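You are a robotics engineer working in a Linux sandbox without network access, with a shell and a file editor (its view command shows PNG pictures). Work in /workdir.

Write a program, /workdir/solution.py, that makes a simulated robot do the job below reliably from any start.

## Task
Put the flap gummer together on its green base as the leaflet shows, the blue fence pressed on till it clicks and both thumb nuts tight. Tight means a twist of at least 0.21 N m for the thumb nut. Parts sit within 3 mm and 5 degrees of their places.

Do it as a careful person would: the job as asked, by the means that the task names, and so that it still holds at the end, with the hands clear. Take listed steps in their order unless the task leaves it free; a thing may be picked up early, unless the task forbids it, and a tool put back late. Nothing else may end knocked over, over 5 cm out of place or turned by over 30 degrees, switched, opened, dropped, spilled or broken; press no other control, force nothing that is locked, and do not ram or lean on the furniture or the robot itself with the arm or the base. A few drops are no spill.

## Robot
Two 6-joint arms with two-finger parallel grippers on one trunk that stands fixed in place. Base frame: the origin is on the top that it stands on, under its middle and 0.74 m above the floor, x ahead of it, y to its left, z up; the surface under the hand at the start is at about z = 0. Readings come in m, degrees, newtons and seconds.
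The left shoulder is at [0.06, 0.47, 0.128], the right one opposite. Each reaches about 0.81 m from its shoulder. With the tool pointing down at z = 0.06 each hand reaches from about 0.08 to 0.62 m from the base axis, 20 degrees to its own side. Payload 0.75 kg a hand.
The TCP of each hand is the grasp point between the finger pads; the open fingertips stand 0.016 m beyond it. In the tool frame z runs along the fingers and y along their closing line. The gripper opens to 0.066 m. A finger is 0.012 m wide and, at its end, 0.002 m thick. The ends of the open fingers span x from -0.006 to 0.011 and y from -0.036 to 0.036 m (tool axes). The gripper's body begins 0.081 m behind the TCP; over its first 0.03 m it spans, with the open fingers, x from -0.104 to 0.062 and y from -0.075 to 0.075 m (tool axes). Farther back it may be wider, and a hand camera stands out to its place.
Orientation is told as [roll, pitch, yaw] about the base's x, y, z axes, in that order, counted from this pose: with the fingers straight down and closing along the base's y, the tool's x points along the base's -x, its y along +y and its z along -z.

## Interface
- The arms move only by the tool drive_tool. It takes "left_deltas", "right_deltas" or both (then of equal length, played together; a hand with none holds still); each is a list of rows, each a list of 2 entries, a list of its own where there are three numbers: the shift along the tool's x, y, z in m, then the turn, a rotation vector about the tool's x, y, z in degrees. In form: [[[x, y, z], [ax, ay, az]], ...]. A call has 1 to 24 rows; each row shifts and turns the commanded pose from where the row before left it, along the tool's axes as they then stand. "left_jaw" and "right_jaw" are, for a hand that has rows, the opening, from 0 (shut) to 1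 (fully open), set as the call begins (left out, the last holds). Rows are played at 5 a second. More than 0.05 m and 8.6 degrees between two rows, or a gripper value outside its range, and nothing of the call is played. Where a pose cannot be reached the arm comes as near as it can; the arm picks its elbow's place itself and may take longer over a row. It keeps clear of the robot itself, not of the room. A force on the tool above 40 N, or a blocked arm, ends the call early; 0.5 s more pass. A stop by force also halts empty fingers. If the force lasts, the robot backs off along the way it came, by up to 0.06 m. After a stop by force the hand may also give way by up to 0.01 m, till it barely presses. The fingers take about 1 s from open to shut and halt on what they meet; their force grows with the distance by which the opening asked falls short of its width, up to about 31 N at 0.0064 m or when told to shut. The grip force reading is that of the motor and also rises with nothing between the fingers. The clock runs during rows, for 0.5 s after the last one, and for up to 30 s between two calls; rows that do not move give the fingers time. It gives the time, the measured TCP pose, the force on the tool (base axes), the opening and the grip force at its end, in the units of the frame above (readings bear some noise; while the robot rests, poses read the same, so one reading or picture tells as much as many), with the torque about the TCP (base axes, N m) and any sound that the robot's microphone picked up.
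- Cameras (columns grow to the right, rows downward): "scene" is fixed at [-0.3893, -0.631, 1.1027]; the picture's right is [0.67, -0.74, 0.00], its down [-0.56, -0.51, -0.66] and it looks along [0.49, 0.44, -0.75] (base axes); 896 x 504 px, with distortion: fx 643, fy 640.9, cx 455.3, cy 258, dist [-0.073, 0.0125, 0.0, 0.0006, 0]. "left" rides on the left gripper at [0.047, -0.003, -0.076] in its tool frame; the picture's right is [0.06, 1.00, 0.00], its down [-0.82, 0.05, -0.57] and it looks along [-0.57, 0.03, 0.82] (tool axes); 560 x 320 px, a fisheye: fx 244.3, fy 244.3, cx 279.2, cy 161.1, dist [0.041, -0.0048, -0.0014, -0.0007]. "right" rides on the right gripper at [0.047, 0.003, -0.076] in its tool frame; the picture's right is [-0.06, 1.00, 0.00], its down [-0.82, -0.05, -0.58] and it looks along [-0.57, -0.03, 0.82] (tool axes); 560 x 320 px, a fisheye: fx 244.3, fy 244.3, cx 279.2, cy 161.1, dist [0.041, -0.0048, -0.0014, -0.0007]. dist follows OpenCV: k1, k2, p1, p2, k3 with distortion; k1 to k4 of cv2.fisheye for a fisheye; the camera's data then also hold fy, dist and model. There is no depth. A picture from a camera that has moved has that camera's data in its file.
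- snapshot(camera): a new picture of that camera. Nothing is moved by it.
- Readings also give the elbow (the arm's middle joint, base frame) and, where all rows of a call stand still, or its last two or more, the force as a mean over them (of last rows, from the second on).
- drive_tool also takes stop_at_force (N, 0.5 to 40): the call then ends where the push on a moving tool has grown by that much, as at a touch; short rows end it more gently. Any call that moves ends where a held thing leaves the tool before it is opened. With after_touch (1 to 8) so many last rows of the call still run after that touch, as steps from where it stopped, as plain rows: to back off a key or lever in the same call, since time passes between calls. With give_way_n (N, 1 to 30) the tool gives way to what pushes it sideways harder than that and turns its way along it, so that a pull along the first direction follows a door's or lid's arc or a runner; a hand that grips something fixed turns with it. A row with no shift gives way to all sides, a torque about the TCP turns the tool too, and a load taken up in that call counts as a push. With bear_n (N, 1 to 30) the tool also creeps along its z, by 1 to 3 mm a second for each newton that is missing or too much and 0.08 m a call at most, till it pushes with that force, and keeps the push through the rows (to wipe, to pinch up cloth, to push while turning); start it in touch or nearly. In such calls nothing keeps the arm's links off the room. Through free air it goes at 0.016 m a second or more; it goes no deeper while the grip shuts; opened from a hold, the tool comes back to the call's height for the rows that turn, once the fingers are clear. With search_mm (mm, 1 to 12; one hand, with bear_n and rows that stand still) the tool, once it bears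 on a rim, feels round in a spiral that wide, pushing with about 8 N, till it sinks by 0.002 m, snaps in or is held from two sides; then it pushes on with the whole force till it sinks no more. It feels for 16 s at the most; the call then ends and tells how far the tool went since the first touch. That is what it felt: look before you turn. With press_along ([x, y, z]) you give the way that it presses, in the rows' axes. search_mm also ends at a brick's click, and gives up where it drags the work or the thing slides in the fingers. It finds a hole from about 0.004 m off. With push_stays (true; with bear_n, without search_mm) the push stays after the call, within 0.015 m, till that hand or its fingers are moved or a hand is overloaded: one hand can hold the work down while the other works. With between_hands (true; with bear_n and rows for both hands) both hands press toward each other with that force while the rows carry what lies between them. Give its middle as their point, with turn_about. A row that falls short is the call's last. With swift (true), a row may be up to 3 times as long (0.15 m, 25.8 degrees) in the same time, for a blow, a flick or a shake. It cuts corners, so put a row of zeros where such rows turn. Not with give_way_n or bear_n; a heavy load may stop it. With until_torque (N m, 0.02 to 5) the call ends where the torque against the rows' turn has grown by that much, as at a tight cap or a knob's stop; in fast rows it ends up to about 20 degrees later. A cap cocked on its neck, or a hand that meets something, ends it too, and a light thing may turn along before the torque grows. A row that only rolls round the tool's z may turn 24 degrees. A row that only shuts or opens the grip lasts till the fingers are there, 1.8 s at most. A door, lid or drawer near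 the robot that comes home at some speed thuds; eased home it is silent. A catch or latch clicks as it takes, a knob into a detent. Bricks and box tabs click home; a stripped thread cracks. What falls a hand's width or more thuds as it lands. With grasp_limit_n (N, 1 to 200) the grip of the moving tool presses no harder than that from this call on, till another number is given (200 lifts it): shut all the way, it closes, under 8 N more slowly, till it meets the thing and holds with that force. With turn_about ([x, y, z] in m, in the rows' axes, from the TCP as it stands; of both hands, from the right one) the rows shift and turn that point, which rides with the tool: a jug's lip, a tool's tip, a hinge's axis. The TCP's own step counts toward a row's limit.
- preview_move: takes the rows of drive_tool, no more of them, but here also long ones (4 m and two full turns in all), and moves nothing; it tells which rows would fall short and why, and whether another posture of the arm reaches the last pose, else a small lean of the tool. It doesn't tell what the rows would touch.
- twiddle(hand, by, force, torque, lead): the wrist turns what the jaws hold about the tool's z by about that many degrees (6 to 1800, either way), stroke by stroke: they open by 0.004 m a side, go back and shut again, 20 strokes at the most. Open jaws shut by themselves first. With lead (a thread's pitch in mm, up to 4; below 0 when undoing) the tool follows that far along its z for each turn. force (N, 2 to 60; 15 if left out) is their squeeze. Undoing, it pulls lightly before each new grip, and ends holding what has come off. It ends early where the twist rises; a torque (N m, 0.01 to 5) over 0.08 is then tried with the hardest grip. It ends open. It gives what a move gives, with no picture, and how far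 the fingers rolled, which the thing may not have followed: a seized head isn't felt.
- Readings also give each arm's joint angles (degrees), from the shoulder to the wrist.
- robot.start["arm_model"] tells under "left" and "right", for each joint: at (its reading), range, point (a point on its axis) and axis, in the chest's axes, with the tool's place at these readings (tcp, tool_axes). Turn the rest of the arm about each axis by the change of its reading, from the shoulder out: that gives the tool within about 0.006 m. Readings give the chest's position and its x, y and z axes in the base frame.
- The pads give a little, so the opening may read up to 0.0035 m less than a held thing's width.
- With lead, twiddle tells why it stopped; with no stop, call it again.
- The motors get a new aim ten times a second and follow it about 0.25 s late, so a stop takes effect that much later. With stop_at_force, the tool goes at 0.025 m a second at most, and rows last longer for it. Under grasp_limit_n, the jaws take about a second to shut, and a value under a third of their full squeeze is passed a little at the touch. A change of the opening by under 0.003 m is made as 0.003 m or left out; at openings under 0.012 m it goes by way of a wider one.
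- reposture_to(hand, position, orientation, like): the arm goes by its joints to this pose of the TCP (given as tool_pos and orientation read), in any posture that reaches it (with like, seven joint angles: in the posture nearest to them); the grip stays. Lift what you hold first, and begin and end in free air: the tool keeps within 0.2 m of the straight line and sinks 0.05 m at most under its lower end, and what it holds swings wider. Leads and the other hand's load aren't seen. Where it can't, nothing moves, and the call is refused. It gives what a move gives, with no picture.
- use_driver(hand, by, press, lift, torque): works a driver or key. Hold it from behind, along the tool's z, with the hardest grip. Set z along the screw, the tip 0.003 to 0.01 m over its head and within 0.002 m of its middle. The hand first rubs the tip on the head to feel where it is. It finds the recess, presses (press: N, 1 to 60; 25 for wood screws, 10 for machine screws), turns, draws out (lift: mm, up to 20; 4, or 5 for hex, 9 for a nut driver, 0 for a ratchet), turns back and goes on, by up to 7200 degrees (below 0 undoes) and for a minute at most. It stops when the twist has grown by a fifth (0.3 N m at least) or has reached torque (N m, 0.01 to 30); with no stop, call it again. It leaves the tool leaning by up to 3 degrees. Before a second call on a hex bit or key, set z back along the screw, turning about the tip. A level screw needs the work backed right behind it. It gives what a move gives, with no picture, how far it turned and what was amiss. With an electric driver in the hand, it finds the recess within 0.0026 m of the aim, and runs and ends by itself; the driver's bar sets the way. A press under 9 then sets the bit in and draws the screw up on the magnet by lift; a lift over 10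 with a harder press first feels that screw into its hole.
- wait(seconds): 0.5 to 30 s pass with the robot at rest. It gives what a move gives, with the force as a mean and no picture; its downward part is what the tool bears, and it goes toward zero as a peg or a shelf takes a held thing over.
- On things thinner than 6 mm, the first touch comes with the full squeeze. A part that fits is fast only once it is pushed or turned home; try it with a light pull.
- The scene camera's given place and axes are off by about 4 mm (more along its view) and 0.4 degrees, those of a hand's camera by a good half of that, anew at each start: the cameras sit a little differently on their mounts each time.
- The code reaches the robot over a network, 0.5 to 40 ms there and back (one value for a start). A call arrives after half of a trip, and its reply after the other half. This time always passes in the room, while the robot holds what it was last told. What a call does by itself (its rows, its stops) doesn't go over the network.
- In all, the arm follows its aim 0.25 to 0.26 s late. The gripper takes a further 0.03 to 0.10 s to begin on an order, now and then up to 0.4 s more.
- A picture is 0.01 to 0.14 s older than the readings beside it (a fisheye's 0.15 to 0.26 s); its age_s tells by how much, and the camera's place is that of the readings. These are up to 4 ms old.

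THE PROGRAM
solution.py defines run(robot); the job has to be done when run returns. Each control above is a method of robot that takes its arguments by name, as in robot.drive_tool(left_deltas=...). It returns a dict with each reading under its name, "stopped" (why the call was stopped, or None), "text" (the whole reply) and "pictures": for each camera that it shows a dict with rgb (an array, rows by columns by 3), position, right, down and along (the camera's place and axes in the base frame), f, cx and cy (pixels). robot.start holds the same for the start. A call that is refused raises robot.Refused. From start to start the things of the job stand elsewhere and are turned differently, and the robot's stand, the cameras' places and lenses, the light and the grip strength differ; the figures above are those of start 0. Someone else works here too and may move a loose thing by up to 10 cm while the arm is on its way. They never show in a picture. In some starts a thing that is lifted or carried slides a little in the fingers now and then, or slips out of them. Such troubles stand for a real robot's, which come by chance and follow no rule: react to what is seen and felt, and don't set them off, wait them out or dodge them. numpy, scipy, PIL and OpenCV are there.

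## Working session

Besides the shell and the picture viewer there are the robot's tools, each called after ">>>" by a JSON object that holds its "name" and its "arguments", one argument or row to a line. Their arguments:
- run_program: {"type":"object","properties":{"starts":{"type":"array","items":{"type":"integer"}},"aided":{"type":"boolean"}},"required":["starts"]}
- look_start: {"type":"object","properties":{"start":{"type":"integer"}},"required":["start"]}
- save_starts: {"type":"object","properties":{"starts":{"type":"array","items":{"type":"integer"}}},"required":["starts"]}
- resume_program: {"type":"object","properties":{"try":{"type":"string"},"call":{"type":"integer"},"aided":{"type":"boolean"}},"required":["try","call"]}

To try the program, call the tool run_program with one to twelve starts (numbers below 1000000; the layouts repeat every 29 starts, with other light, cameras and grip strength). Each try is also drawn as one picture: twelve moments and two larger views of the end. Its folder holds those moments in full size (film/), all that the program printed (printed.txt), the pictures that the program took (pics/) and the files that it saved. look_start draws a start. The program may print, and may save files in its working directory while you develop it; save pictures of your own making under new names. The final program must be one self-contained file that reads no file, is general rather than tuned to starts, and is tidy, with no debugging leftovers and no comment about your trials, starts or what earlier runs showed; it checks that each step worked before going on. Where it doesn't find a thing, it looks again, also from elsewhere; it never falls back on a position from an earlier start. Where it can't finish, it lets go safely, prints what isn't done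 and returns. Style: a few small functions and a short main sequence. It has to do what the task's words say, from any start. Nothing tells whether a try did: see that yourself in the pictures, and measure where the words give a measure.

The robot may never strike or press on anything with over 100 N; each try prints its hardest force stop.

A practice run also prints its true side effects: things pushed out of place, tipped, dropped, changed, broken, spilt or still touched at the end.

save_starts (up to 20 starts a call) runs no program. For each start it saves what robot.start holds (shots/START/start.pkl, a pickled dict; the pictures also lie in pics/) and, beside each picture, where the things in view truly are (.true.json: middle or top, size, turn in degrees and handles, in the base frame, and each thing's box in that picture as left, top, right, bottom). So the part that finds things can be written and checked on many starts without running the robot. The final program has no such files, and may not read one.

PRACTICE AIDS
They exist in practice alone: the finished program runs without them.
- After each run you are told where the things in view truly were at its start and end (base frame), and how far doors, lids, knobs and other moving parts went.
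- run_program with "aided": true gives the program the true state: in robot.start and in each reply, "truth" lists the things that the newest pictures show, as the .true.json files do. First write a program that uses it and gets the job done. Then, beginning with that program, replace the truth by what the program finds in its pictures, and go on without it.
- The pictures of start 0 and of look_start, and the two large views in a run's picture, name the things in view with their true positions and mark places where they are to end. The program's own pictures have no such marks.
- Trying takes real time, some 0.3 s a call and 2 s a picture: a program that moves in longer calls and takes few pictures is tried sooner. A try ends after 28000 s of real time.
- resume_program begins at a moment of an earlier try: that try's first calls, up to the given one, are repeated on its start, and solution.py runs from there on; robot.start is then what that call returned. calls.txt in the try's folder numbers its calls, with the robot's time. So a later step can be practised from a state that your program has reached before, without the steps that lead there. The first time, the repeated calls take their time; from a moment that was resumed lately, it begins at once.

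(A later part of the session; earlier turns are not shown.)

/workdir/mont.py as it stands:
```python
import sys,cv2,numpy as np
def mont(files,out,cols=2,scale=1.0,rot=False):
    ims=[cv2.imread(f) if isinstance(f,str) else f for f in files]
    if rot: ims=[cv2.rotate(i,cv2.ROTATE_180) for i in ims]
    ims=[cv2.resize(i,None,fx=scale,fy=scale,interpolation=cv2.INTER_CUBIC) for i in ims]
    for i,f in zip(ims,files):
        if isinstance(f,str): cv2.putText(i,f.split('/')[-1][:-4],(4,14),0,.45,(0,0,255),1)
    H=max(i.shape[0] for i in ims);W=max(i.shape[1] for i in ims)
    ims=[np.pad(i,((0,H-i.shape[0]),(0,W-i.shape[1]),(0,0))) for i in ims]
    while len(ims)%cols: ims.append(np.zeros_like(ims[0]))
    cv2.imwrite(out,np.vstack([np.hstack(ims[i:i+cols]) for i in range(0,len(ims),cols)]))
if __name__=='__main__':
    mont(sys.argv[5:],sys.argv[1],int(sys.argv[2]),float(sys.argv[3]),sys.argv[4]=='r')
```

```bash
cd /workdir && cat src/h_handling.py spy.py resume.py show.py
```

```text
# ---------------------------------------------------------------- handling

def holds(arm):
    return arm.part is not None and -5 * MM < arm.width - arm.span < 3 * MM


def pinched(held, grip):
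    """The pose in the hand nearest to held that the fingers allow: they centre a part and turn it square to them."""
    return step(vector(held @ grip) * [1, 0, 1, 0, 1, 0]) @ inv(grip)


def follow(bench, arm, part):
    """Look at a lying part and bring its pose up to date."""
    kind, view, around = part.kind, arm.look(), bench.bodies(part.middle, part)
    for slide in (3, 8):
        fit = fit_part(view, kind, part.pose, around, slide, slide, 0.7 + 2 * kind.rolls)
        say('   follow %.2f %.2f %d' % (fit.share, fit.colour, fit.count), inv(part.pose) @ fit.pose)  # dev
        if fit.share > 0.55 and fit.colour > 0.2 and fit.count > 40:
            part.pose = level(kind, fit.pose)
            return
    bench.forget(part)
    raise Trouble(f'the {kind.name} is not where it was')


def pick(bench, move):
    arm, part, kind = move.arm, move.part, move.part.kind
    planned, turn, arm.grip, arm.span = part.pose, kind.turns[move.turn], kind.grips[move.grip], kind.widths[move.grip]
    bench.travel(arm, arm.inverse(raised(part.pose @ turn @ arm.grip, LIFT)), jaw=opening(arm.span))
    for height in (24 * MM, 5 * MM):
        follow(bench, arm, part)
        if norm(planned[:2, 3] - part.middle[:2]) > 0.016 or abs(wrap(heading(planned) - heading(part.pose))) > 10 * DEG:
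            raise Trouble(f'the {kind.name} has been moved')
        arm.glide(raised(part.pose @ turn @ arm.grip, height), pace=7 * MM, hold=1)
    follow(bench, arm, part)
    grasp = part.pose @ turn @ arm.grip
    upright = inv(grasp) @ flat(*grasp[:3, 3])
    arm.trim(grasp @ upright, upright, 1.2 * MM)
    for _ in range(3):
        if abs(arm.tool[2, 3] - grasp[2, 3]) > 1.2 * MM:
            arm.dip(arm.tool[2, 3] - grasp[2, 3], learn=True)
    say('   grasp miss', inv(arm.tool) @ grasp)  # dev
    arm.play(hold=2, jaw=0)
    arm.part, arm.held = part, pinched(inv(arm.tool) @ part.pose @ turn, arm.grip)
    say('   width %.1f' % (arm.width / MM), arm.held @ arm.grip)  # dev
    if not holds(arm):
        raise Trouble(f'the fingers missed the {kind.name}')
    arm.glide(raised(arm.tool, LIFT), pace=12 * MM, learn=False, hold=1)
    check_hold(bench, arm, arm.look())


def check_hold(bench, arm, view):
    """See how the part sits in the fingers."""
    if not holds(arm):
        raise Trouble(f'the {arm.part.kind.name} has slipped out')
    held = pinched(arm.held, arm.grip)
    body, around = [(arm.part.shape, arm.tool @ held)], bench.bodies(arm.tool[:3, 3])
    fit = fit_pose(view, body, seen_from(held, spread([1.5, 0.3, 1.5], [0.3, 1, 0.3])), around, coarse=False)
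    say('   held %.2f %d' % (fit.share, fit.count), inv(arm.tool) @ fit.pose @ arm.grip)  # dev
    if fit.share < 0.75:
        wide = fit_pose(view, body, seen_from(held, spread([4, 0.4, 4], [0.4, 6, 0.4])), around)
        say('   held wide %.2f %d' % (wide.share, wide.count), inv(arm.tool) @ wide.pose @ arm.grip)  # dev
        fit = wide if wide.share > fit.share + 0.1 else fit
    arm.held = inv(arm.tool) @ fit.pose


def release(arm, rise):
    """Open the fingers a little and draw them straight up."""
    part = arm.part
    part.pose, arm.part = level(part.kind, arm.tool @ arm.held), None
    arm.steer([arm.q], hold=2, jaw=arm.span + 9 * MM)
    top = raised(arm.tool, rise)
    arm.glide(raised(arm.tool, 0.02), pace=5 * MM, learn=False)
    arm.glide(top, pace=15 * MM, hold=1)


def height(arm, goal):
    """How high the held part is over a goal."""
    return (inv(goal) @ arm.tool @ arm.held)[2, 3]


def lower(arm, goal, aim):
    """Take the held part straight down from the height aim, till it is at its goal or holds the arm back."""
    while aim > -2 * MM or height(arm, goal) > 1 * MM:
        aim = max(aim - 25 * MM, min(aim - 3 * MM, -2 * MM))
        arm.glide(raised(goal @ inv(arm.held), aim), pace=5 * MM, learn=False)
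        say('   lowered %.0f' % (aim / MM), inv(goal) @ arm.tool @ arm.held, brief(arm.reply, arm.side))  # dev
        if height(arm, goal) > aim + 9 * MM:
            break


def put_down(bench, arm, goal):
    bench.travel(arm, arm.inverse(raised(goal @ inv(arm.held), LIFT)))
    check_hold(bench, arm, arm.look())
    arm.glide(raised(goal @ inv(arm.held), 10 * MM))
    lower(arm, raised(goal, -2 * MM), 12 * MM)
    release(arm, LIFT)


def sight(bench, arm, base):
    """Where the base is as this hand sees it now, with the part in the fingers checked, too."""
    view = arm.look()
    check_hold(bench, arm, view)
    fit = fit_base(bench, view, base, 3, 0.7, [(arm.part.shape, arm.tool @ arm.held)])
    say('   base %.2f %d' % (fit.share, fit.count), inv(base) @ fit.pose)  # dev
    if fit.share < 0.5:
        raise Trouble('the base does not show as it should')
    return fit.pose


def line_up(bench, arm, entry, base):
    """Bring the held part just over the pose entry on the base; gives the base's pose as seen from there."""
    for _ in range(7):
        base = sight(bench, arm, base)
        miss = vector(inv(base @ entry) @ arm.tool @ arm.held)
        say('  over entry', step(miss))  # dev
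        if not 1.5 * MM < miss[2] < 9 * MM or norm(miss[:2]) > 4 * MM or norm(miss[3:5]) > 1.5 * DEG:
            arm.glide(raised(base @ entry @ inv(arm.held), max(5 * MM, 0.2 * miss[2])), pace=6 * MM, hold=1)
        elif not arm.trim(base @ entry, arm.held, 0.7 * MM):
            break
    return base


def engage(bench, arm, seat, place):
    """Set the held part on its guides and slide it down them; gives the base's pose as seen from there."""
    base, goal = bench.base, raised(place, seat.stop)
    for attempt in range(6):
        base = line_up(bench, arm, raised(place, seat.entry), base)
        entry = base @ raised(place, seat.entry)
        arm.dip(height(arm, entry) + 6 * MM)
        say('  dipped', inv(entry) @ arm.tool @ arm.held, brief(arm.reply, arm.side))  # dev
        if height(arm, entry) > -1.5 * MM and attempt > 1:
            arm.bear(6, 4, search_mm=3)
        if height(arm, entry) < -1.5 * MM:
            lower(arm, base @ goal, height(arm, base @ goal))
            arm.play(hold=1)
            base = sight(bench, arm, base)
            say('  in seat', inv(base @ place) @ arm.tool @ arm.held)  # dev
            if height(arm, base @ goal) < 2.2 * MM:
                return base
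        arm.glide(raised(arm.tool, 6 * MM - height(arm, entry)), pace=5 * MM, learn=False, hold=1)
    raise Trouble(f'the {seat.kind.name} does not go onto its guides')


def insert(bench, move):
    arm, seat, place = move.arm, move.seat, inv(bench.base) @ move.goal
    bench.travel(arm, arm.inverse(raised(move.goal @ inv(arm.held), seat.hover)))
    base = engage(bench, arm, seat, place)
    if seat.kind is FENCE:
        for force in (10, 20, 28):  # dev
            arm.bear(force, 12)  # dev
            say('  pressed', inv(base @ place) @ arm.tool @ arm.held)  # dev
            arm.look()  # dev
    if seat.kind is NUT:
        for _ in range(5):
            why = arm.call('twiddle', hand=arm.side, by=1800, force=15, torque=0.3, lead=2)
            say(brief(arm.reply, arm.side), arm.reply[arm.side + '_wrist_torque'])  # dev
            say('  turned', inv(base @ place) @ arm.tool @ arm.held)  # dev
            arm.look()  # dev
            if why or height(arm, base @ place) < 1 * MM:
                break
        arm.lose_command()
    release(arm, seat.hover)
    view = arm.look()
    fit = fit_base(bench, view, bench.base, 3, 0.7, [(seat.kind.shape, bench.base @ seat.pose)])
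    seen = fit_part(view, seat.kind, fit.pose @ seat.pose, [(shape, fit.pose @ inv(bench.base) @ T) for shape, T in bench.built()], 2, 2, 2)
    say('  check base %.2f part %.2f %.2f %d' % (fit.share, seen.share, seen.colour, seen.count), inv(fit.pose @ seat.pose) @ seen.pose)  # dev
    move.part.seat = seat
    if fit.share > 0.7:
        arm.note(view, fit)
        bench.base = calibrate(bench.arms, bench.base)


def carry(bench, move):
    if move.part is None:
        raise Trouble('no hand can take the part')
    say(f'MOVE {move.part.kind.name} {move.arm.side} score {move.score:.1f} {"seat" if move.seat else "relay"} grip', move.part.kind.grips[move.grip] @ DOWN, 'from', move.part.pose, 'to', move.goal)  # dev
    pick(bench, move)
    if move.seat:
        insert(bench, move)
    else:
        put_down(bench, move.arm, move.goal)


def recover(bench):
    """After some trouble: lay down what is still held, and raise the hands."""
    for arm in bench.arms:
        if arm.part and not holds(arm):
            arm.part.pose = arm.tool @ arm.held
            bench.forget(arm.part)
            arm.part = None
            arm.play(hold=2, jaw=0.04)
        if arm.tool[2, 3] < 0.16:
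            arm.glide(raised(arm.tool, LIFT))
        if arm.part:
            things = bench.obstacles()
            spots, scores = free_spots(bench, arm.part.kind, things, True)
            scores = scores + ease(arm, spots @ inv(arm.held), LIFT, opening(arm.span), things)
            put_down(bench, arm, spots[scores.argmax()])


def fill(bench, seat):
    """Carry parts till a seat is filled."""
    checkpoint(bench, seat)  # dev
    for _ in range(6):
        try:
            if not bench.loose(seat.kind):
                search(bench, seat.kind, bench.lost.get(seat.kind, bench.base[:3, 3]))
            carry(bench, next_move(bench, seat))
        except Trouble as trouble:
            print(trouble)
            recover(bench)
        if any(part.seat is seat for part in bench.parts):
            return
    raise Trouble(f'the {seat.kind.name} would not go to its place')


def run(robot):
    bench = Bench(robot)
    find_base(bench)
    survey(bench)
    say('base', bench.base)  # dev
    for arm in bench.arms: say('offsets', (arm.offsets / DEG).round(1))  # dev
    for part in bench.parts: say(part.kind.name, part.pose)  # dev
    for seat in LEAFLET:
        fill(bench, seat)
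    for arm in bench.arms:
        bench.park(arm)

# ---- development only: logs every call
import pickle as _pickle, time as _time, traceback as _tb, io as _io, zlib as _zlib, base64 as _b64
np.set_printoptions(suppress=True, linewidth=200)
SPY = None
STATE = None
CHECK = {}
def say(*items):
    out = []
    for it in items:
        if isinstance(it, np.ndarray) and it.shape == (4, 4):
            v = vector(it); out.append('[%.1f %.1f %.1f | %.1f %.1f %.1f]' % (*(v[:3] / MM), *(v[3:] / DEG)))
        else: out.append(str(it))
    print('%4d' % (len(SPY.log) + SPY.first if SPY else 0), *out)
def brief(r, side):
    extra = {k: v for k, v in r.items() if v is not None and not k.startswith(('chest', 'left', 'right')) and k not in ('text', 't', 'truth', 'pictures')}
    return 'F %s %s' % (r[side + '_contact_force'], extra or '')
def checkpoint(bench, seat):
    if SPY is None: return
    r = bench.room
    CHECK[LEAFLET.index(seat)] = dict(call=len(SPY.log) + SPY.first, base=bench.base, lost={k.name: v for k, v in bench.lost.items()},
        parts=[(p.kind.name, p.pose, LEAFLET.index(p.seat) if p.seat else None) for p in bench.parts],
        arms=[{k: getattr(a, k).copy() if hasattr(getattr(a, k), 'copy') else getattr(a, k) for k in ('offsets', 'sightings', 'command', 'adrift', 'learned', 'mount', 'nominal', 'read', 'width')} for a in bench.arms],
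        bare=np.packbits(r.bare), known=np.packbits(r.known), corner=r.corner, sheets=[t.pose for t in r.things[len(r.robot) + 1:]])
def restore(robot, st, start):
    robot.start = dict(start, **{k: v for k, v in robot.start.items() if k not in ('pictures', 'arm_model')})
    now = robot.start; robot.start = start
    b = Bench(robot); robot.start = now; r = b.room
    b.base, b.headroom = st['base'], 0.035
    KN = {k.name: k for k in KINDS}
    for name, T, seat in st['parts']:
        b.parts.append(Part(KN[name], T)); b.parts[-1].seat = None if seat is None else LEAFLET[seat]
    for a, d in zip(b.arms, st['arms']):
        a.take(now); a.__dict__.update(d)
    n = r.bare.size
    r.bare = np.unpackbits(st['bare'])[:n].reshape(r.bare.shape) > 0; r.known = np.unpackbits(st['known'])[:n].reshape(r.bare.shape) > 0
    r.corner = st['corner']; r.erase([])
    walls = Shape(box(0, 1000, -3000, 1000, -1000, 2000, 'table'), box(-3000, 1000, 0, 1000, -1000, 2000, 'table'))
    r.things = [*r.robot, Thing(walls, flat(*r.corner)), *(Thing(Shape(box(0, 100, -212, 212, 0, 305, 'white')), T) for T in st['sheets'])]
    return b
class Spy:
    def __init__(s, robot):
        s.robot, s.start, s.Refused, s.log, s.first = robot, robot.start, robot.Refused, [], 0
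    def __getattr__(s, name):
        def call(**kw):
            try:
                r = getattr(s.robot, name)(**kw)
            except s.Refused as e:
                s.log.append((name, kw, 'refused: %s' % e)); print('REFUSED', name, e); raise
            s.log.append((name, kw, r))
            if r.get('stopped') or any('sound' in k or 'heard' in k for k in r): say('!!', name, brief(r, kw.get('hand') or ('left' if 'left_deltas' in kw else 'right')))
            return r
        return call
FITS = []
_fit_pose = fit_pose
def fit_pose(view, bodies, doubt, around=(), coarse=True):
    fit = _fit_pose(view, bodies, doubt, around, coarse)
    if SPY is not None and view.fisheye:
        import sys
        names = {id(k.shape): k.name for k in (*KINDS, BASE)}
        pack = lambda bs: [(names.get(id(s)), T) for s, T in bs]
        f = sys._getframe(1); who = [f.f_code.co_name, f.f_back.f_code.co_name]
        FITS.append(dict(n=getattr(view, 'n', 0), who=who, camera=view.pose, tool=view.hiding[0][1] if view.hiding else None, bodies=pack(bodies), around=pack(around), doubt=doubt, coarse=coarse, pose=fit.pose, share=fit.share, count=fit.count))
    return fit
_look = Arm.look
def _look2(self):
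    v = _look(self); v.n = len(SPY.log) if SPY else 0
    return v
Arm.look = _look2
_run = run
def run(robot):
    global SPY
    SPY = Spy(robot); start = robot.start
    try:
        if STATE:
            st, start, first, last = _pickle.loads(_zlib.decompress(_b64.b64decode(STATE))); SPY.first = st['call']
            resumed(restore(SPY, st, start), first, last)
        else:
            _run(SPY)
    except Exception:
        print(_tb.format_exc())
    finally:
        print('\n' * 40 + 'cpu', round(_time.process_time()), 'calls', len(SPY.log))
        _pickle.dump((start, SPY.log), open('log.pkl', 'wb')); _pickle.dump(CHECK, open('check.pkl', 'wb')); _pickle.dump(FITS, open('fits.pkl', 'wb'))
def resumed(bench, first, last):
    for seat in LEAFLET[first:last]:
        fill(bench, seat)
    for arm in bench.arms:
        bench.park(arm)
"""resume.py RUN FIRST [LAST] [extra.py]: builds a solution.py that goes on from a checkpoint"""
import sys,pickle,glob,zlib,base64,os
d=glob.glob(f'/workdir/runs/{sys.argv[1]}*')[0]; first=int(sys.argv[2]); last=int(sys.argv[3]) if len(sys.argv)>3 else 99
st=pickle.load(open(d+'/check.pkl','rb'))[first]; start=pickle.load(open(d+'/log.pkl','rb'))[0]
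for p in start['pictures'].values(): p['rgb']=p['rgb']//8*8
open('/workdir/state.py','w').write('STATE = %r\n'%base64.b64encode(zlib.compress(pickle.dumps((st,start,first,last)))))
os.system('/workdir/build.sh state.py '+' '.join(sys.argv[4:]))
print('try',os.path.basename(d),'call',st['call'],os.path.getsize('/workdir/solution.py'))
from dev import *
SH={k.name:k.shape for k in (*KINDS,BASE)}
class Run:
    def __init__(s,run):
        d=glob.glob(f'/workdir/runs/{run}*')[0]; s.start,s.log=pickle.load(open(d+'/log.pkl','rb')); s.fits=pickle.load(open(d+'/fits.pkl','rb'))
        s.first=0
        try: s.first=int(open(d+'/printed.txt').read().split()[0]) if 'STATE = b' in open(d+'/solution.py').read() else 0
        except Exception: pass
    def at(s,n): return [f for f in s.fits if f['n']==n]
    def view(s,n):
        name,kw,r=s.log[n-1]; side=kw['camera']; f=s.at(n)[0]
        w=next(l[2][side+'_width'] for l in s.log[n-2::-1] if isinstance(l[2],dict) and side+'_width' in l[2])
        v=View(r['pictures'][side],f['camera'],[(finger_shape(w),f['tool'])]); v.tool=f['tool']; v.truth=r.get('truth'); v.width=w; return v
    def bodies(s,f,key='bodies',fitted=False):
        M=f['pose']@inv(f['bodies'][0][1]) if fitted else np.eye(4)
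        return [(SH[n],M@T) for n,T in f[key]]
    def refit(s,f,v=None):
        return fit_pose(v or s.view(f['n']),s.bodies(f),f['doubt'],s.bodies(f,'around'),f['coarse'])
    def picture(s,n,k=2.5,refit=False):
        v=s.view(n); best={}
        for f in s.at(n):
            if refit:
                g=s.refit(f,v); print(n,f['who'],f['bodies'][0][0],'%.2f %d -> %.2f %d'%(f['share'],f['count'],g.share,g.count),(vector(inv(f['pose'])@g.pose)*[1e3,1e3,1e3,57.3,57.3,57.3]).round(1)); f=dict(f,pose=g.pose,share=g.share)
            key=f['bodies'][0][0]
            if key not in best or f['share']>best[key]['share']+.1: best[key]=f
        im=cv2.resize((200*v.image[...,::-1].clip(0,1.35)**.7).astype(np.uint8),None,fx=k,fy=k,interpolation=cv2.INTER_CUBIC)
        for f,c in zip(best.values(),[(0,0,255),(255,255,0),(255,0,255)]*9):
            for p in (Edges(v,s.bodies(f,fitted=True),s.bodies(f,'around'),gap=2.5,most=3000).pixels+.5)*k-.5: cv2.circle(im,tuple((p*16).round().astype(int)),12,c,-1,cv2.LINE_AA,4)
        im=cv2.rotate(im,cv2.ROTATE_180); cv2.putText(im,str(n),(8,24),0,.8,(0,255,255),2); return im
if __name__=='__main__':
    a=sys.argv[1:]; refit='r' in a; crop='c' in a; a=[x for x in a if x not in 'rc']
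    ims=[]
    for x in a:
        if '_' in x: R=Run(x); continue
        im=R.picture(int(x),3 if crop else 1.7,refit); ims.append(im[100:,380:1300] if crop else im)
    mont(ims,'/workdir/v/a.png',2)
```

View /workdir/start0/pics/000_scene.png

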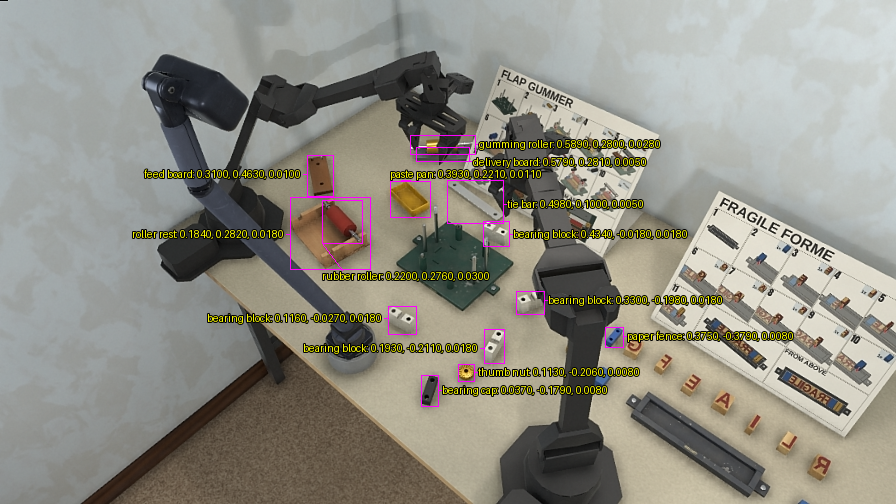

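```bash
cd /workdir && cat dev.py && grep -v '^$' runs/016_start22/printed.txt | cut -c1-190 | sed -n 1,260p
```

```text
"""development helpers"""
import sys,pickle,cv2,numpy as np,glob,json,time
sys.path.insert(0,'/workdir')
from mont import mont
np.set_printoptions(precision=3,suppress=True,linewidth=170)
G={}
for f in sorted(glob.glob('/workdir/src/[a-y]_*.py')):
    exec(compile(open(f).read(),f,'exec'),G)
globals().update({k:v for k,v in G.items() if not k.startswith('__')})
def draw(v,items,k=3,crop=None,around=(),im=None,rot=True):
    im=cv2.resize((200*v.image[...,::-1].clip(0,1.35)**.7).astype(np.uint8),None,fx=k,fy=k,interpolation=cv2.INTER_CUBIC)
    uv=Edges(v,items,around,gap=2,most=3000).pixels if items else []
    for p in (np.array(uv)+.5)*k-.5: cv2.circle(im,tuple((p*16).round().astype(int)),12 if k>1.5 else 6,(0,0,255),-1,cv2.LINE_AA,4)
    if crop is not None and len(uv):
        lo=(np.maximum(uv.min(0)-crop,0)*k).astype(int); hi=((uv.max(0)+crop)*k).astype(int); im=im[lo[1]:hi[1],lo[0]:hi[0]]
    return cv2.rotate(im,cv2.ROTATE_180) if rot else im
def tool(r,h):
    T=np.eye(4);T[:3,:3]=Rotation.from_euler('xyz',r[h+'_orientation'],degrees=True).as_matrix();T[:3,3]=r[h+'_tool_pos'];return T@DOWN
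def campose(p):
    u,_,v=np.linalg.svd(np.array([p['right'],p['down'],p['along']]).T); T=np.eye(4); T[:3,:3]=u@v; T[:3,3]=p['position']; return T
SV=[0,1,6,12,18,19,20,24,25,13,15,22]
def survey(s): return [l for l in pickle.load(open(f'/workdir/runs/008_start{s}/log.pkl','rb')) if 'pic' in l]
def start(s): return pickle.load(open(f'/workdir/shots/{s%29}/start.pkl','rb'))
class Fake:
    def __init__(s,st): s.start=st
    def snapshot(s,camera): return {'pictures':{camera:s.pic}}
def replay(arm,l):
    arm.take(l['r']); arm.robot.pic=l['pic']; return arm.look()
KN={k.name:k for k in KINDS}
def true_pose(t):
    k=KN[t['name']]; yaw=t['yaw']*DEG+(np.pi/2 if t['size'][0]<t['size'][1] else 0)
    c=np.array(t['centre']); T=flat(*c,yaw)
    return T@pose(-(k.shape.low+k.shape.high)/2)
def truths(L):
    out={}
    for l in L:
        for t in l['truth'] or []: out[(t['name'],round(t['centre'][0],2),round(t['centre'][1],2))]=t
    return list(out.values())
def calibrated(s):
    base,off=pickle.load(open('/workdir/cal8.pkl','rb'))[s]; rb=Fake(start(s)); arms={h:Arm(rb,h) for h in('left','right')}
    for a,o in zip(arms.values(),off): a.offsets=o[:len(a.offsets)]
    return base,arms
def load(run):
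    d=glob.glob(f'/workdir/runs/{run}*')[0]; return pickle.load(open(d+'/log.pkl','rb'))
def shots(run,offsets=None):
    """list of (arm side, view, tool, width, call number, truth) for every snapshot of a run"""
    st,log=load(run); rb=Fake(st); arms={h:Arm(rb,h) for h in('left','right')}; out=[]
    if offsets is not None:
        for a,o in zip(arms.values(),offsets): a.offsets=o
    for n,(name,kw,r) in enumerate(log):
        if name=='snapshot' and kw['camera'] in arms:
            a=arms[kw['camera']]; rb.pic=r['pictures'][a.side]; v=a.look(); v.tool,v.side,v.width,v.n,v.truth=a.tool,a.side,a.width,n+1,r.get('truth'); out.append(v)
        elif isinstance(r,dict) and 'left_width' in r:
            for a in arms.values(): a.take(r)
    return out
def errors(parts,truth,shift=np.zeros(3)):
    out=[]; tr=[t for t in truth if t['name'] in KN]
    for p in parts:
        c=apply(p.pose,(p.shape.low+p.shape.high)/2)
        ts=[t for t in tr if t['name']==p.kind.name]
        if not ts: out.append(f'{p.kind.name}: no truth'); continue
        t=min(ts,key=lambda t:norm(c-t['centre'])); d=(c-t['centre'])/MM
        a=((heading(p.pose)-heading(true_pose(t)))/DEG+90)%180-90
        if norm(d[:2])>10 or abs(d[2])>6 or (abs(a)>4 and p.kind is not NUT): out.append(f'{p.kind.name}: {d.round()} {a:.0f}')
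    return out
  63 base [310.4 148.5 0.0 | 0.0 0.0 0.1]
  63 offsets [ 2.  -0.4  0.3 -4.   0.9  2.1  0. ]
  63 offsets [ 1.2 -0.2  0.8 -2.5 -0.8  1.5 -0. ]
  63 gumming roller [135.3 316.4 17.7 | 0.0 0.7 -6.2]
  63 rubber roller [437.0 369.7 20.2 | -0.7 0.6 91.9]
  63 paste pan [394.0 338.5 -0.3 | 0.0 0.0 92.9]
  63 feed board [397.7 558.3 0.4 | 0.0 0.0 99.1]
  63 delivery board [588.5 470.0 2.8 | 0.0 0.0 9.9]
  63 tie bar [490.7 329.5 -0.0 | 0.0 0.0 91.2]
  63 bearing block [318.9 -115.3 0.1 | 0.0 0.0 109.0]
  63 bearing block [455.7 -96.8 -0.4 | 0.0 0.0 101.9]
  63 bearing block [115.4 211.0 -0.9 | 0.0 0.0 42.0]
  63 bearing block [238.9 -46.7 0.1 | 0.0 0.0 39.8]
  63 bearing cap [449.3 120.7 -2.9 | 0.0 0.0 148.8]
  63 bearing cap [442.2 -32.9 -1.5 | 0.0 0.0 174.5]
  63 paper fence [445.4 -197.8 -0.5 | 0.0 0.0 154.9]
  63 thumb nut [64.5 74.9 -0.2 | 0.0 0.0 -0.2]
  63 thumb nut [376.2 -101.1 0.9 | 0.0 0.0 -0.2]
  63 roller rest [280.2 435.1 -1.6 | 0.0 0.0 89.5]
  63 MOVE paste pan left score -16.7 relay grip [49.0 3.0 23.0 | 0.0 0.0 90.0] from [394.0 338.5 -0.3 | 0.0 0.0 92.9] to [519.5 546.9 0.0 | 0.0 0.0 22.4]
  66    follow 0.87 0.83 132 [2.5 0.0 -1.2 | -0.0 -0.5 0.1]
  68    follow 0.81 0.77 95 [0.8 -0.0 0.4 | -0.1 -0.2 -0.2]
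  70    follow 0.81 0.70 102 [-0.1 -0.1 0.6 | 0.0 -0.3 0.3]
  70       trim [ 0.    0.    0.   -0.05 -0.4   0.07] [ 1.2 -0.8 -0.  -0. ]
  71       trim [ 0.    0.    0.    0.38 -0.14 -0.67] [ 0.9  0.7 -0.   0.5]
  72       trim [ 0.    0.    0.   -0.19 -0.12  0.38] [ 0.1 -0.7 -0.  -0.3]
  74    grasp miss [-0.2 -0.6 -0.5 | 0.3 -0.4 0.3]
  75    width 1.9 [0.2 0.0 -0.6 | -0.0 -0.3 -0.0]
  77    held 0.79 134 [-0.2 -0.2 -0.5 | 0.1 -0.9 -0.2]
  79    held 0.82 154 [-0.5 -0.2 -0.5 | -0.0 0.3 -0.1]
  81    lowered -2 [0.9 0.1 3.0 | -0.2 -0.4 0.2] F [-2.5, -0.6, 7.8] 
  82    lowered -5 [2.2 -0.1 2.0 | -0.1 -0.7 0.1] F [0.4, 0.8, 12.4] 
  83    lowered -8 [3.3 -0.2 1.9 | -0.2 -1.0 -0.0] F [-0.9, -0.1, 13.7] 
  86 MOVE paste pan left score -1.0 seat grip [-13.9 0.0 29.7 | 9.4 0.0 179.8] from [522.7 548.0 -0.1 | 0.0 0.0 22.4] to [310.4 148.5 12.0 | 0.0 0.0 90.1]
  88    follow 1.00 0.88 131 [-4.0 -1.4 2.0 | -0.3 0.1 -0.7]
  90    follow 1.00 0.84 166 [0.5 0.1 -1.2 | -0.3 0.4 0.1]
  92    follow 1.00 0.82 190 [1.3 0.4 0.2 | -0.2 0.5 0.0]
  92       trim [ 0.    0.    0.    0.14 -0.8  -0.31] [2.7 0.8 0.3 0.2]
  93       trim [ 0.    0.    0.    0.08 -0.26 -0.14] [0.9 0.3 0.1 0.1]
  94    grasp miss [-0.8 0.1 -0.3 | -0.0 0.1 -0.1]
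  95    width 50.9 [-0.9 0.0 -0.4 | -0.0 -0.1 0.0]
  97    held 1.00 165 [-0.7 0.0 -0.7 | 0.1 0.5 -0.1]
  99    held 0.99 160 [-0.3 0.1 -1.2 | 0.0 0.6 -0.1]
  99    base 0.87 262 [1.2 1.1 -1.2 | -0.0 0.1 0.2]
  99   over entry [-2.3 0.4 73.5 | -0.3 -0.3 -0.5]
 101    held 0.98 159 [0.4 -0.0 -1.9 | 0.0 -0.2 -0.0]
 101    base 0.91 488 [0.8 1.0 0.1 | 0.1 0.1 -0.0]
 101   over entry [-1.3 -2.9 14.5 | -0.3 0.6 0.1]
 103    held 1.00 164 [0.5 -0.0 -1.9 | 0.1 -0.3 -0.0]
 103    base 0.91 535 [-0.1 0.4 -0.4 | 0.1 -0.0 0.0]
 103   over entry [-1.5 -1.9 5.8 | -0.0 0.5 0.1]
 103       trim [ 0.    0.    0.   -0.17  0.23  0.14] [ 0.3  1.   0.  -0.1]
 104       trim [ 0.    0.    0.    0.4  -0.5  -0.54] [-0.7 -2.2 -0.   0.4]
 105       trim [ 0.    0.    0.   -0.32  0.31  0.46] [ 0.2  1.5  0.  -0.3]
 106       trim [ 0.    0.    0.   -0.05 -0.14 -0.11] [-0.5 -0.2  0.   0.2]
 107    held 1.00 164 [0.6 -0.0 -2.0 | 0.1 -0.4 -0.0]
 107    base 0.90 524 [-0.2 -0.3 0.2 | -0.0 -0.0 -0.1]
 107   over entry [-1.0 -1.8 7.2 | 0.2 0.1 -0.1]
 107       trim [ 0.    0.    0.   -0.23 -0.    0.04] [-0.5  0.6  0.   0.1]
 108       trim [ 0.    0.    0.   -0.15 -0.12 -0.02] [-0.7  0.1  0.   0.1]
 109       trim [0.   0.   0.   0.02 0.21 0.01] [ 0.7  0.5  0.  -0. ]
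 110       trim [ 0.    0.    0.    0.04 -0.28  0.08] [-0.7 -0.9 -0.  -0.1]
 111       trim [ 0.    0.    0.   -0.09  0.04  0.06] [-0.1  0.3  0.  -0. ]
 112    held 1.00 164 [0.6 -0.0 -2.0 | 0.1 -0.4 -0.0]
 112    base 0.88 505 [0.4 -0.1 0.2 | -0.0 0.0 0.0]
 112   over entry [-1.9 -1.9 7.9 | 0.2 0.3 -0.0]
 112       trim [ 0.    0.    0.   -0.09  0.16  0.02] [0.3 0.7 0.  0. ]
 113       trim [ 0.    0.    0.    0.31 -0.08 -0.15] [ 0.4 -1.  -0.  -0. ]
 114       trim [ 0.    0.    0.    0.23 -0.09 -0.  ] [ 0.2 -0.8 -0.  -0.1]
 115       trim [ 0.    0.    0.    0.08  0.27 -0.01] [ 1.   0.5 -0.  -0.1]
 116       trim [0.   0.   0.   0.01 0.23 0.02] [ 0.7  0.6  0.  -0. ]
 117       trim [ 0.    0.    0.    0.03 -0.26 -0.02] [-0.7 -0.8 -0.   0. ]
 119    held 1.00 164 [0.6 -0.0 -2.0 | 0.1 -0.4 -0.0]
 119    base 0.88 505 [0.1 -0.2 -0.0 | -0.0 -0.0 -0.0]
 119   over entry [-2.0 -2.5 8.6 | 0.2 0.3 -0.1]
 119       trim [ 0.    0.    0.   -0.19  0.23  0.02] [0.3 1.1 0.  0.1]
 120       trim [ 0.    0.    0.    0.24  0.03 -0.19] [ 0.6 -0.5 -0.   0.1]
 121       trim [ 0.    0.    0.    0.13  0.01 -0.14] [ 0.3 -0.3 -0.   0.1]
 122    held 1.00 164 [0.5 -0.0 -1.9 | 0.1 -0.3 -0.0]
 122    base 0.87 485 [-0.2 -0.0 0.0 | 0.0 0.1 -0.0]
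 122   over entry [-2.6 -2.1 8.7 | 0.3 0.3 -0.1]
 122       trim [ 0.    0.    0.    0.03  0.27 -0.15] [0.9 0.7 0.  0.1]
 123       trim [ 0.    0.    0.    0.05  0.06 -0.09] [ 0.3  0.  -0.   0.1]
 124   dipped [-1.9 -1.8 0.9 | 0.9 -0.6 -0.0] F [-3.8, 5.3, 10.2] 
 126    held 1.00 164 [0.5 -0.0 -1.9 | 0.1 -0.4 -0.0]
 126    base 0.87 497 [-0.1 0.0 -0.0 | 0.0 -0.0 -0.0]
 126   over entry [-3.3 -3.7 6.5 | 0.9 -0.7 -0.1]
 128    held 1.00 164 [0.6 -0.0 -2.0 | 0.1 -0.4 -0.0]
 128    base 0.91 561 [-0.1 0.3 -0.1 | 0.0 0.0 0.1]
 128   over entry [1.5 -1.0 3.9 | 0.4 -0.3 -0.1]
 128       trim [ 0.    0.    0.   -0.55 -0.39  0.25] [-2.3  0.4  0.   0.1]
 129       trim [ 0.    0.    0.   -0.08 -0.18  0.13] [-0.7 -0.3  0.  -0.1]
 130       trim [0.   0.   0.   0.15 0.01 0.04] [ 0.3 -0.4 -0.  -0.1]
 131    held 1.00 164 [0.6 -0.0 -2.0 | 0.1 -0.4 -0.0]
 131    base 0.92 545 [-0.0 0.0 -0.0 | 0.0 -0.1 -0.0]
 131   over entry [-1.7 -1.3 4.9 | 0.4 0.4 0.1]
 131       trim [0.   0.   0.   0.01 0.21 0.04] [ 0.6  0.5 -0.  -0.1]
 132       trim [ 0.    0.    0.    0.11 -0.55 -0.36] [-1.4 -1.6 -0.   0.4]
 133       trim [ 0.    0.    0.   -0.07 -0.16 -0.17] [-0.6 -0.2  0.   0.2]
 134    held 1.00 164 [0.6 -0.0 -2.0 | 0.1 -0.4 -0.0]
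 134    base 0.89 529 [0.4 -0.2 0.1 | -0.0 -0.1 0.0]
 134   over entry [-0.8 -1.3 6.0 | 0.6 0.1 -0.3]
 134       trim [ 0.    0.    0.   -0.14 -0.04 -0.2 ] [-0.4  0.3  0.   0.3]
 135   dipped [-1.5 -1.7 1.0 | 1.0 -0.4 -0.1] F [-4.1, 6.1, 9.8] 
 137    held 1.00 164 [0.5 -0.0 -1.9 | 0.1 -0.4 -0.0]
 137    base 0.83 458 [-0.0 0.0 0.2 | -0.0 0.2 -0.1]
 137   over entry [-3.7 -4.4 7.0 | 0.7 -0.5 -0.1]
 139    held 1.00 164 [0.5 -0.0 -1.9 | 0.1 -0.4 -0.0]
 139    base 0.91 545 [-0.2 0.2 -0.3 | 0.1 -0.0 0.1]
 139   over entry [-0.6 -2.2 3.6 | 0.1 -0.1 -0.0]
 139       trim [ 0.    0.    0.   -0.39  0.23  0.15] [-0.1  1.6  0.   0. ]
 140       trim [ 0.    0.    0.    0.02 -0.1   0.11] [-0.3 -0.3  0.  -0.1]
 141    held 1.00 164 [0.6 0.0 -2.0 | 0.1 -0.5 -0.0]
 141    base 0.91 541 [-0.0 -0.2 -0.0 | -0.0 -0.1 -0.0]
 141   over entry [-0.8 -1.1 3.6 | 0.5 0.0 0.1]
 141       trim [ 0.    0.    0.   -0.11  0.1   0.17] [ 0.1  0.5  0.  -0.1]
 142   dipped [-0.0 0.1 -3.5 | 1.0 -0.7 0.1] F [-3.0, 3.6, 6.1] 
 143    lowered -2 [-0.4 -0.1 0.4 | -0.2 0.3 0.1] F [2.6, -3.3, 2.5] 
 145    held 1.00 164 [0.5 -0.0 -1.9 | 0.1 -0.4 -0.0]
 145    base 0.88 525 [0.2 0.2 0.2 | 0.0 0.1 0.1]
 145   in seat [-1.1 -0.7 0.2 | -0.2 0.4 -0.0]
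 149   check base 0.89 part 1.00 0.84 116 [-0.4 -0.8 0.8 | 0.1 0.4 -0.1]
 149 MOVE bearing block left score -1.2 seat grip [5.8 0.0 41.0 | -20.4 -0.0 178.8] from [115.4 211.0 -0.9 | 0.0 0.0 42.0] to [310.0 220.3 12.0 | 0.0 0.0 0.1]
 151    follow 0.82 0.81 149 [0.9 1.4 -0.8 | 0.1 0.2 0.2]
 153    follow 0.75 0.70 178 [0.7 -0.3 0.0 | -0.0 0.1 -0.1]
 155    follow 0.67 0.56 183 [0.3 0.0 0.2 | -0.1 -0.1 -0.1]
 155       trim [ 0.    0.    0.    0.22 -0.28  0.32] [ 1.  -0.5 -0.1 -0.4]
 156    grasp miss [-0.1 -0.8 -0.0 | 1.0 0.3 0.5]
 157    width 17.5 [-0.5 -0.0 -0.1 | 0.0 0.2 -0.0]
 159    held 0.53 134 [-0.1 0.0 -0.8 | -0.1 -0.1 0.2]
 159    held wide 0.53 134 [-0.1 0.0 -0.8 | -0.1 -0.2 0.2]
 162    held 0.66 161 [-0.5 0.1 -0.5 | -0.0 0.2 0.1]
 162    held wide 0.66 161 [-0.5 0.1 -0.5 | -0.0 0.3 0.1]
 162    base 0.85 419 [0.2 0.9 0.0 | 0.3 -0.4 -0.1]
 162   over entry [3.5 -4.6 27.5 | -1.1 -0.2 -0.3]
 164    held 0.69 167 [-0.5 0.1 -0.6 | -0.0 0.3 0.1]
 164    held wide 0.69 167 [-0.5 0.1 -0.6 | -0.0 0.3 0.2]
 164    base 0.85 451 [-0.3 0.2 -0.9 | -0.0 0.1 0.1]
 164   over entry [0.5 -2.3 5.7 | -0.2 -0.1 -0.1]
 164       trim [ 0.    0.    0.    0.27  0.52 -0.11] [-0.4  2.3 -0.   0.1]
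 165       trim [ 0.    0.    0.    0.28 -0.53 -0.13] [ 2.1 -1.1  0.3 -0. ]
 166       trim [ 0.    0.    0.    0.24  0.01 -0.02] [ 0.7  0.6  0.1 -0. ]
 167       trim [ 0.    0.    0.    0.24  0.01 -0.02] [ 0.7  0.6  0.1 -0. ]
 168       trim [ 0.    0.    0.   -0.16  0.03 -0.07] [-0.6 -0.3 -0.1  0.1]
 169    held 0.66 160 [-0.4 0.1 -0.6 | -0.0 0.2 0.1]
 169    held wide 0.66 160 [-0.4 0.1 -0.6 | 0.0 0.2 0.2]
 169    base 0.84 452 [0.1 -0.0 0.2 | 0.0 -0.1 -0.0]
 169   over entry [1.0 -0.5 7.0 | 0.4 -0.1 -0.1]
 169       trim [ 0.    0.    0.   -0.12  0.25 -0.03] [-1.   0.5 -0.1  0.1]
 170       trim [ 0.    0.    0.    0.16 -0.29  0.1 ] [ 1.2 -0.6  0.2 -0.2]
 171       trim [ 0.    0.    0.    0.19  0.09 -0.75] [0.4 0.5 0.1 0.7]
 172       trim [ 0.    0.    0.    0.13  0.09 -0.25] [0.2 0.6 0.  0.2]
 173    held 0.66 160 [-0.5 0.1 -0.5 | -0.0 0.3 0.1]
 173    held wide 0.66 160 [-0.5 0.1 -0.5 | -0.0 0.3 0.1]
 173    base 0.85 455 [-0.3 -0.4 0.0 | -0.1 0.1 0.1]
 173   over entry [0.3 -1.4 7.9 | 0.2 0.0 -0.3]
 173       trim [ 0.    0.    0.    0.18  0.35 -0.33] [-0.3  1.5 -0.   0.4]
 174       trim [ 0.    0.    0.    0.12 -0.31 -0.28] [ 1.1 -0.8  0.1  0.2]
 175       trim [ 0.    0.    0.   -0.06  0.05  0.21] [-0.3  0.1 -0.  -0.2]
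 176    held 0.66 160 [-0.5 0.1 -0.5 | -0.0 0.3 0.1]
 176    held wide 0.66 160 [-0.5 0.1 -0.5 | 0.0 0.3 0.1]
 176    base 0.86 451 [0.3 0.1 0.1 | -0.0 -0.0 -0.1]
 176   over entry [0.3 -1.0 9.0 | 0.3 -0.0 0.2]
 176       trim [0.   0.   0.   0.1  0.24 0.25] [-0.3  1.1 -0.  -0.2]
 177       trim [ 0.    0.    0.   -0.02 -0.05 -0.29] [ 0.1 -0.3 -0.   0.3]
 178    held 0.65 157 [-0.5 0.1 -0.6 | -0.0 0.3 0.1]
 178    held wide 0.65 158 [-0.5 0.1 -0.6 | 0.0 0.3 0.2]
 178    base 0.85 454 [-0.0 1.0 -0.2 | 0.2 -0.1 -0.1]
 178   over entry [0.5 -0.8 9.3 | 0.3 0.0 -0.3]
 180    held 0.67 161 [-0.4 0.1 -0.6 | -0.0 0.3 0.1]
 180    held wide 0.66 160 [-0.4 0.1 -0.6 | -0.0 0.2 0.1]
 180    base 0.86 458 [-0.5 -0.9 0.1 | -0.2 0.1 0.1]
 180   over entry [0.9 -1.3 6.6 | -0.2 0.2 0.2]
 180       trim [0.   0.   0.   0.01 0.36 0.28] [-0.9  1.3 -0.1 -0.2]
 181       trim [ 0.    0.    0.    0.02 -0.33 -0.34] [ 0.9 -1.1  0.1  0.3]
 182       trim [ 0.    0.    0.   -0.07  0.24 -0.01] [-0.8  0.6 -0.1  0.1]
 183       trim [ 0.    0.    0.    0.31 -0.09  0.02] [ 1.2  0.5  0.2 -0.1]
 184       trim [ 0.    0.    0.    0.01  0.17 -0.05] [-0.4  0.6 -0.   0.1]
 185   dipped [1.5 -0.6 0.3 | 1.0 0.9 -0.1] F [-6.9, 5.7, 11.7] 
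 187    held 0.69 167 [-0.4 0.1 -0.6 | -0.0 0.3 0.1]
 187    held wide 0.69 167 [-0.4 0.1 -0.6 | -0.0 0.3 0.1]
 187    base 0.85 442 [0.5 -0.3 0.9 | 0.1 -0.1 -0.0]
 187   over entry [3.8 -3.6 5.9 | 0.5 0.8 0.0]
 189    held 0.66 160 [-0.5 0.1 -0.6 | -0.0 0.3 0.2]
 189    held wide 0.66 159 [-0.4 0.1 -0.6 | -0.0 0.3 0.2]
 189    base 0.85 458 [-0.2 0.3 -0.9 | -0.0 0.1 0.0]
 189   over entry [0.9 -0.2 2.1 | 0.3 0.4 -0.1]
 189       trim [ 0.    0.    0.   -0.14  0.18 -0.07] [-0.9  0.2 -0.1  0.1]
 190       trim [ 0.    0.    0.    0.1  -0.09  0.06] [ 0.5 -0.   0.1 -0.1]
 191    held 0.66 159 [-0.5 0.1 -0.6 | -0.0 0.3 0.1]
 191    held wide 0.65 159 [-0.5 0.1 -0.6 | -0.0 0.3 0.2]
 191    base 0.83 446 [-0.9 -0.5 0.3 | -0.2 0.2 0.0]
 191   over entry [0.3 -0.6 2.0 | 0.2 0.4 0.1]
 191       trim [0.   0.   0.   0.04 0.15 0.15] [-0.3  0.7 -0.  -0.1]
 192       trim [ 0.    0.    0.   -0.03 -0.05 -0.24] [ 0.  -0.3  0.   0.2]
 193    held 0.64 156 [-0.4 0.1 -0.6 | -0.0 0.3 0.1]
 193    held wide 0.64 156 [-0.4 0.1 -0.6 | -0.0 0.3 0.1]
 193    base 0.83 455 [0.5 0.4 -0.4 | 0.2 -0.2 -0.1]
 193   over entry [-0.2 -0.8 2.4 | 0.1 0.8 -0.2]
 193       trim [ 0.    0.    0.    0.19  0.13 -0.22] [0.3 0.8 0.  0.2]
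 194       trim [ 0.    0.    0.    0.1  -0.06 -0.07] [0.5 0.  0.1 0. ]
 195    held 0.65 157 [-0.5 0.1 -0.6 | -0.0 0.3 0.1]
 195    held wide 0.65 157 [-0.5 0.1 -0.6 | 0.0 0.3 0.1]
 195    base 0.84 456 [0.3 -0.1 -0.1 | -0.0 0.0 0.1]
 195   over entry [-0.3 -1.0 2.6 | 0.2 0.7 -0.1]
 195       trim [ 0.    0.    0.    0.23  0.15 -0.17] [0.3 1.  0.1 0.2]
 196       trim [ 0.    0.    0.    0.11 -0.11 -0.13] [ 0.6 -0.1  0.1  0.1]
 197    held 0.65 158 [-0.5 0.1 -0.6 | -0.0 0.3 0.1]
 197    held wide 0.65 158 [-0.5 0.1 -0.6 | 0.0 0.4 0.1]
 197    base 0.84 459 [-0.3 0.2 0.1 | -0.0 0.0 -0.0]
 197   over entry [-0.3 -0.9 3.3 | 0.3 0.8 -0.1]
 197       trim [ 0.    0.    0.    0.21  0.13 -0.13] [0.3 0.9 0.1 0.1]
 198       trim [ 0.    0.    0.    0.09 -0.09 -0.04] [ 0.5 -0.1  0.1  0. ]
 199    held 0.64 155 [-0.5 0.1 -0.6 | -0.0 0.4 0.1]
 199    held wide 0.64 155 [-0.5 0.1 -0.6 | 0.0 0.4 0.2]
 199    base 0.84 460 [0.0 -0.2 0.1 | -0.0 -0.1 -0.0]
 199   over entry [-0.3 -0.6 3.6 | 0.4 0.9 -0.1]
 199       trim [ 0.    0.    0.    0.16  0.08 -0.09] [0.3 0.6 0.1 0.1]
 200   dipped [0.4 0.3 -8.1 | 2.0 2.0 0.0] F [-0.7, 4.3, -1.3] 
 201    lowered 82 [0.6 0.5 80.3 | 0.4 0.3 0.3] F [1.9, -3.3, 0.3] 
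 202    lowered 57 [0.2 1.1 55.9 | 0.2 0.2 0.1] F [-0.2, 0.0, 1.6] 
 203    lowered 32 [0.3 1.3 29.6 | 0.6 0.2 0.2] F [0.9, -0.1, 2.0] 
 204    lowered 7 [0.5 1.4 4.4 | 0.6 0.1 0.3] F [0.6, 0.1, 2.0] 
 205    lowered -2 [0.8 1.4 0.2 | 0.4 0.0 0.1] F [-5.2, 3.5, 15.8] 
 207    held 0.73 81 [-0.1 0.1 -0.9 | -0.0 -0.6 0.1]
 207    held wide 0.78 70 [0.4 0.1 -2.1 | -0.0 -3.6 0.1]
 207    base 0.73 704 [-0.1 0.5 1.1 | -0.1 0.6 0.4]
 207   in seat [0.8 -0.4 -0.1 | 0.3 0.6 -0.2]
 211   check base 0.78 part 0.86 0.67 104 [-0.8 -0.5 0.1 | 0.2 2.2 -0.1]
 211 MOVE bearing block left score -1.2 seat grip [5.8 0.0 41.0 | -20.4 -0.0 178.8] from [238.9 -46.7 0.1 | 0.0 0.0 39.8] to [309.4 75.6 12.0 | 0.0 0.0 0.3]
 214    follow 0.64 0.83 145 [-2.3 -0.4 -0.0 | -0.0 0.1 0.1]
 216    follow 0.77 0.76 184 [1.6 0.6 -1.0 | -0.1 0.3 -0.1]
 218    follow 0.73 0.60 202 [-0.4 0.5 -2.0 | -0.1 0.3 -0.1]
 218       trim [ 0.    0.    0.   -0.44 -0.01  0.57] [-1.3 -0.7  0.3 -0.5]
 219       trim [ 0.    0.    0.   -0.18  0.31  0.07] [-1.   0.7  0.1 -0.1]
 220       trim [ 0.    0.    0.   -0.16  0.14  0.05] [-0.7  0.2  0.1 -0. ]
 221    grasp miss [-0.0 1.4 0.2 | 0.4 0.0 0.2]
 222    width 17.5 [0.2 -0.0 -1.3 | 0.0 0.0 0.0]
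 224    held 0.54 139 [0.2 0.2 -3.7 | 0.0 -0.3 -0.1]
 224    held wide 0.54 139 [0.2 0.2 -3.8 | 0.1 -0.2 -0.2]
 227    held 0.66 163 [-0.3 0.2 -3.7 | 0.1 0.3 -0.1]
 227    held wide 0.67 165 [-0.3 0.3 -3.7 | 0.2 0.3 -0.2]
 227    base 0.83 501 [0.5 -0.3 -1.3 | -0.1 0.0 -0.1]
 227   over entry [1.8 0.8 25.4 | 0.4 -0.5 0.2]
 229    held 0.66 162 [-0.3 0.2 -3.7 | 0.1 0.4 -0.1]
 229    held wide 0.66 162 [-0.3 0.3 -3.7 | 0.2 0.4 -0.1]
 229    base 0.83 554 [-0.0 0.4 0.1 | -0.1 0.0 0.1]
 229   over entry [-0.8 -2.1 4.1 | -0.1 0.8 0.4]
 229       trim [0.   0.   0.   0.39 0.32 0.47] [ 0.8  2.   0.1 -0.5]
 230       trim [ 0.    0.    0.   -0.13 -0.25  0.13] [ 0.  -1.1 -0.  -0.2]
 231       trim [ 0.    0.    0.    0.03  0.02 -0.09] [0.1 0.1 0.  0.1]
 232    held 0.65 161 [-0.3 0.2 -3.7 | 0.1 0.4 -0.1]
 232    held wide 0.66 161 [-0.3 0.2 -3.7 | 0.1 0.5 -0.1]
 232    base 0.83 527 [0.1 -0.5 0.1 | -0.0 -0.1 -0.0]
 232   over entry [0.5 -0.5 6.0 | 0.3 0.5 -0.0]
 232       trim [ 0.    0.    0.   -0.05  0.16 -0.01] [-0.5  0.5 -0.1  0. ]
 233   dipped [0.3 -0.1 -6.6 | 1.6 1.3 -0.1] F [-2.0, 4.0, 0.0] 
 234    lowered 83 [0.2 0.6 80.0 | 0.4 0.5 0.2] F [3.1, -4.7, -0.7] 
 235    lowered 58 [-0.3 1.2 58.0 | 0.3 0.0 0.0] F [-0.8, -0.4, 1.6] 
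 236    lowered 33 [0.5 1.6 32.6 | 0.4 -0.1 0.1] F [-0.9, 1.3, 1.8] 
```

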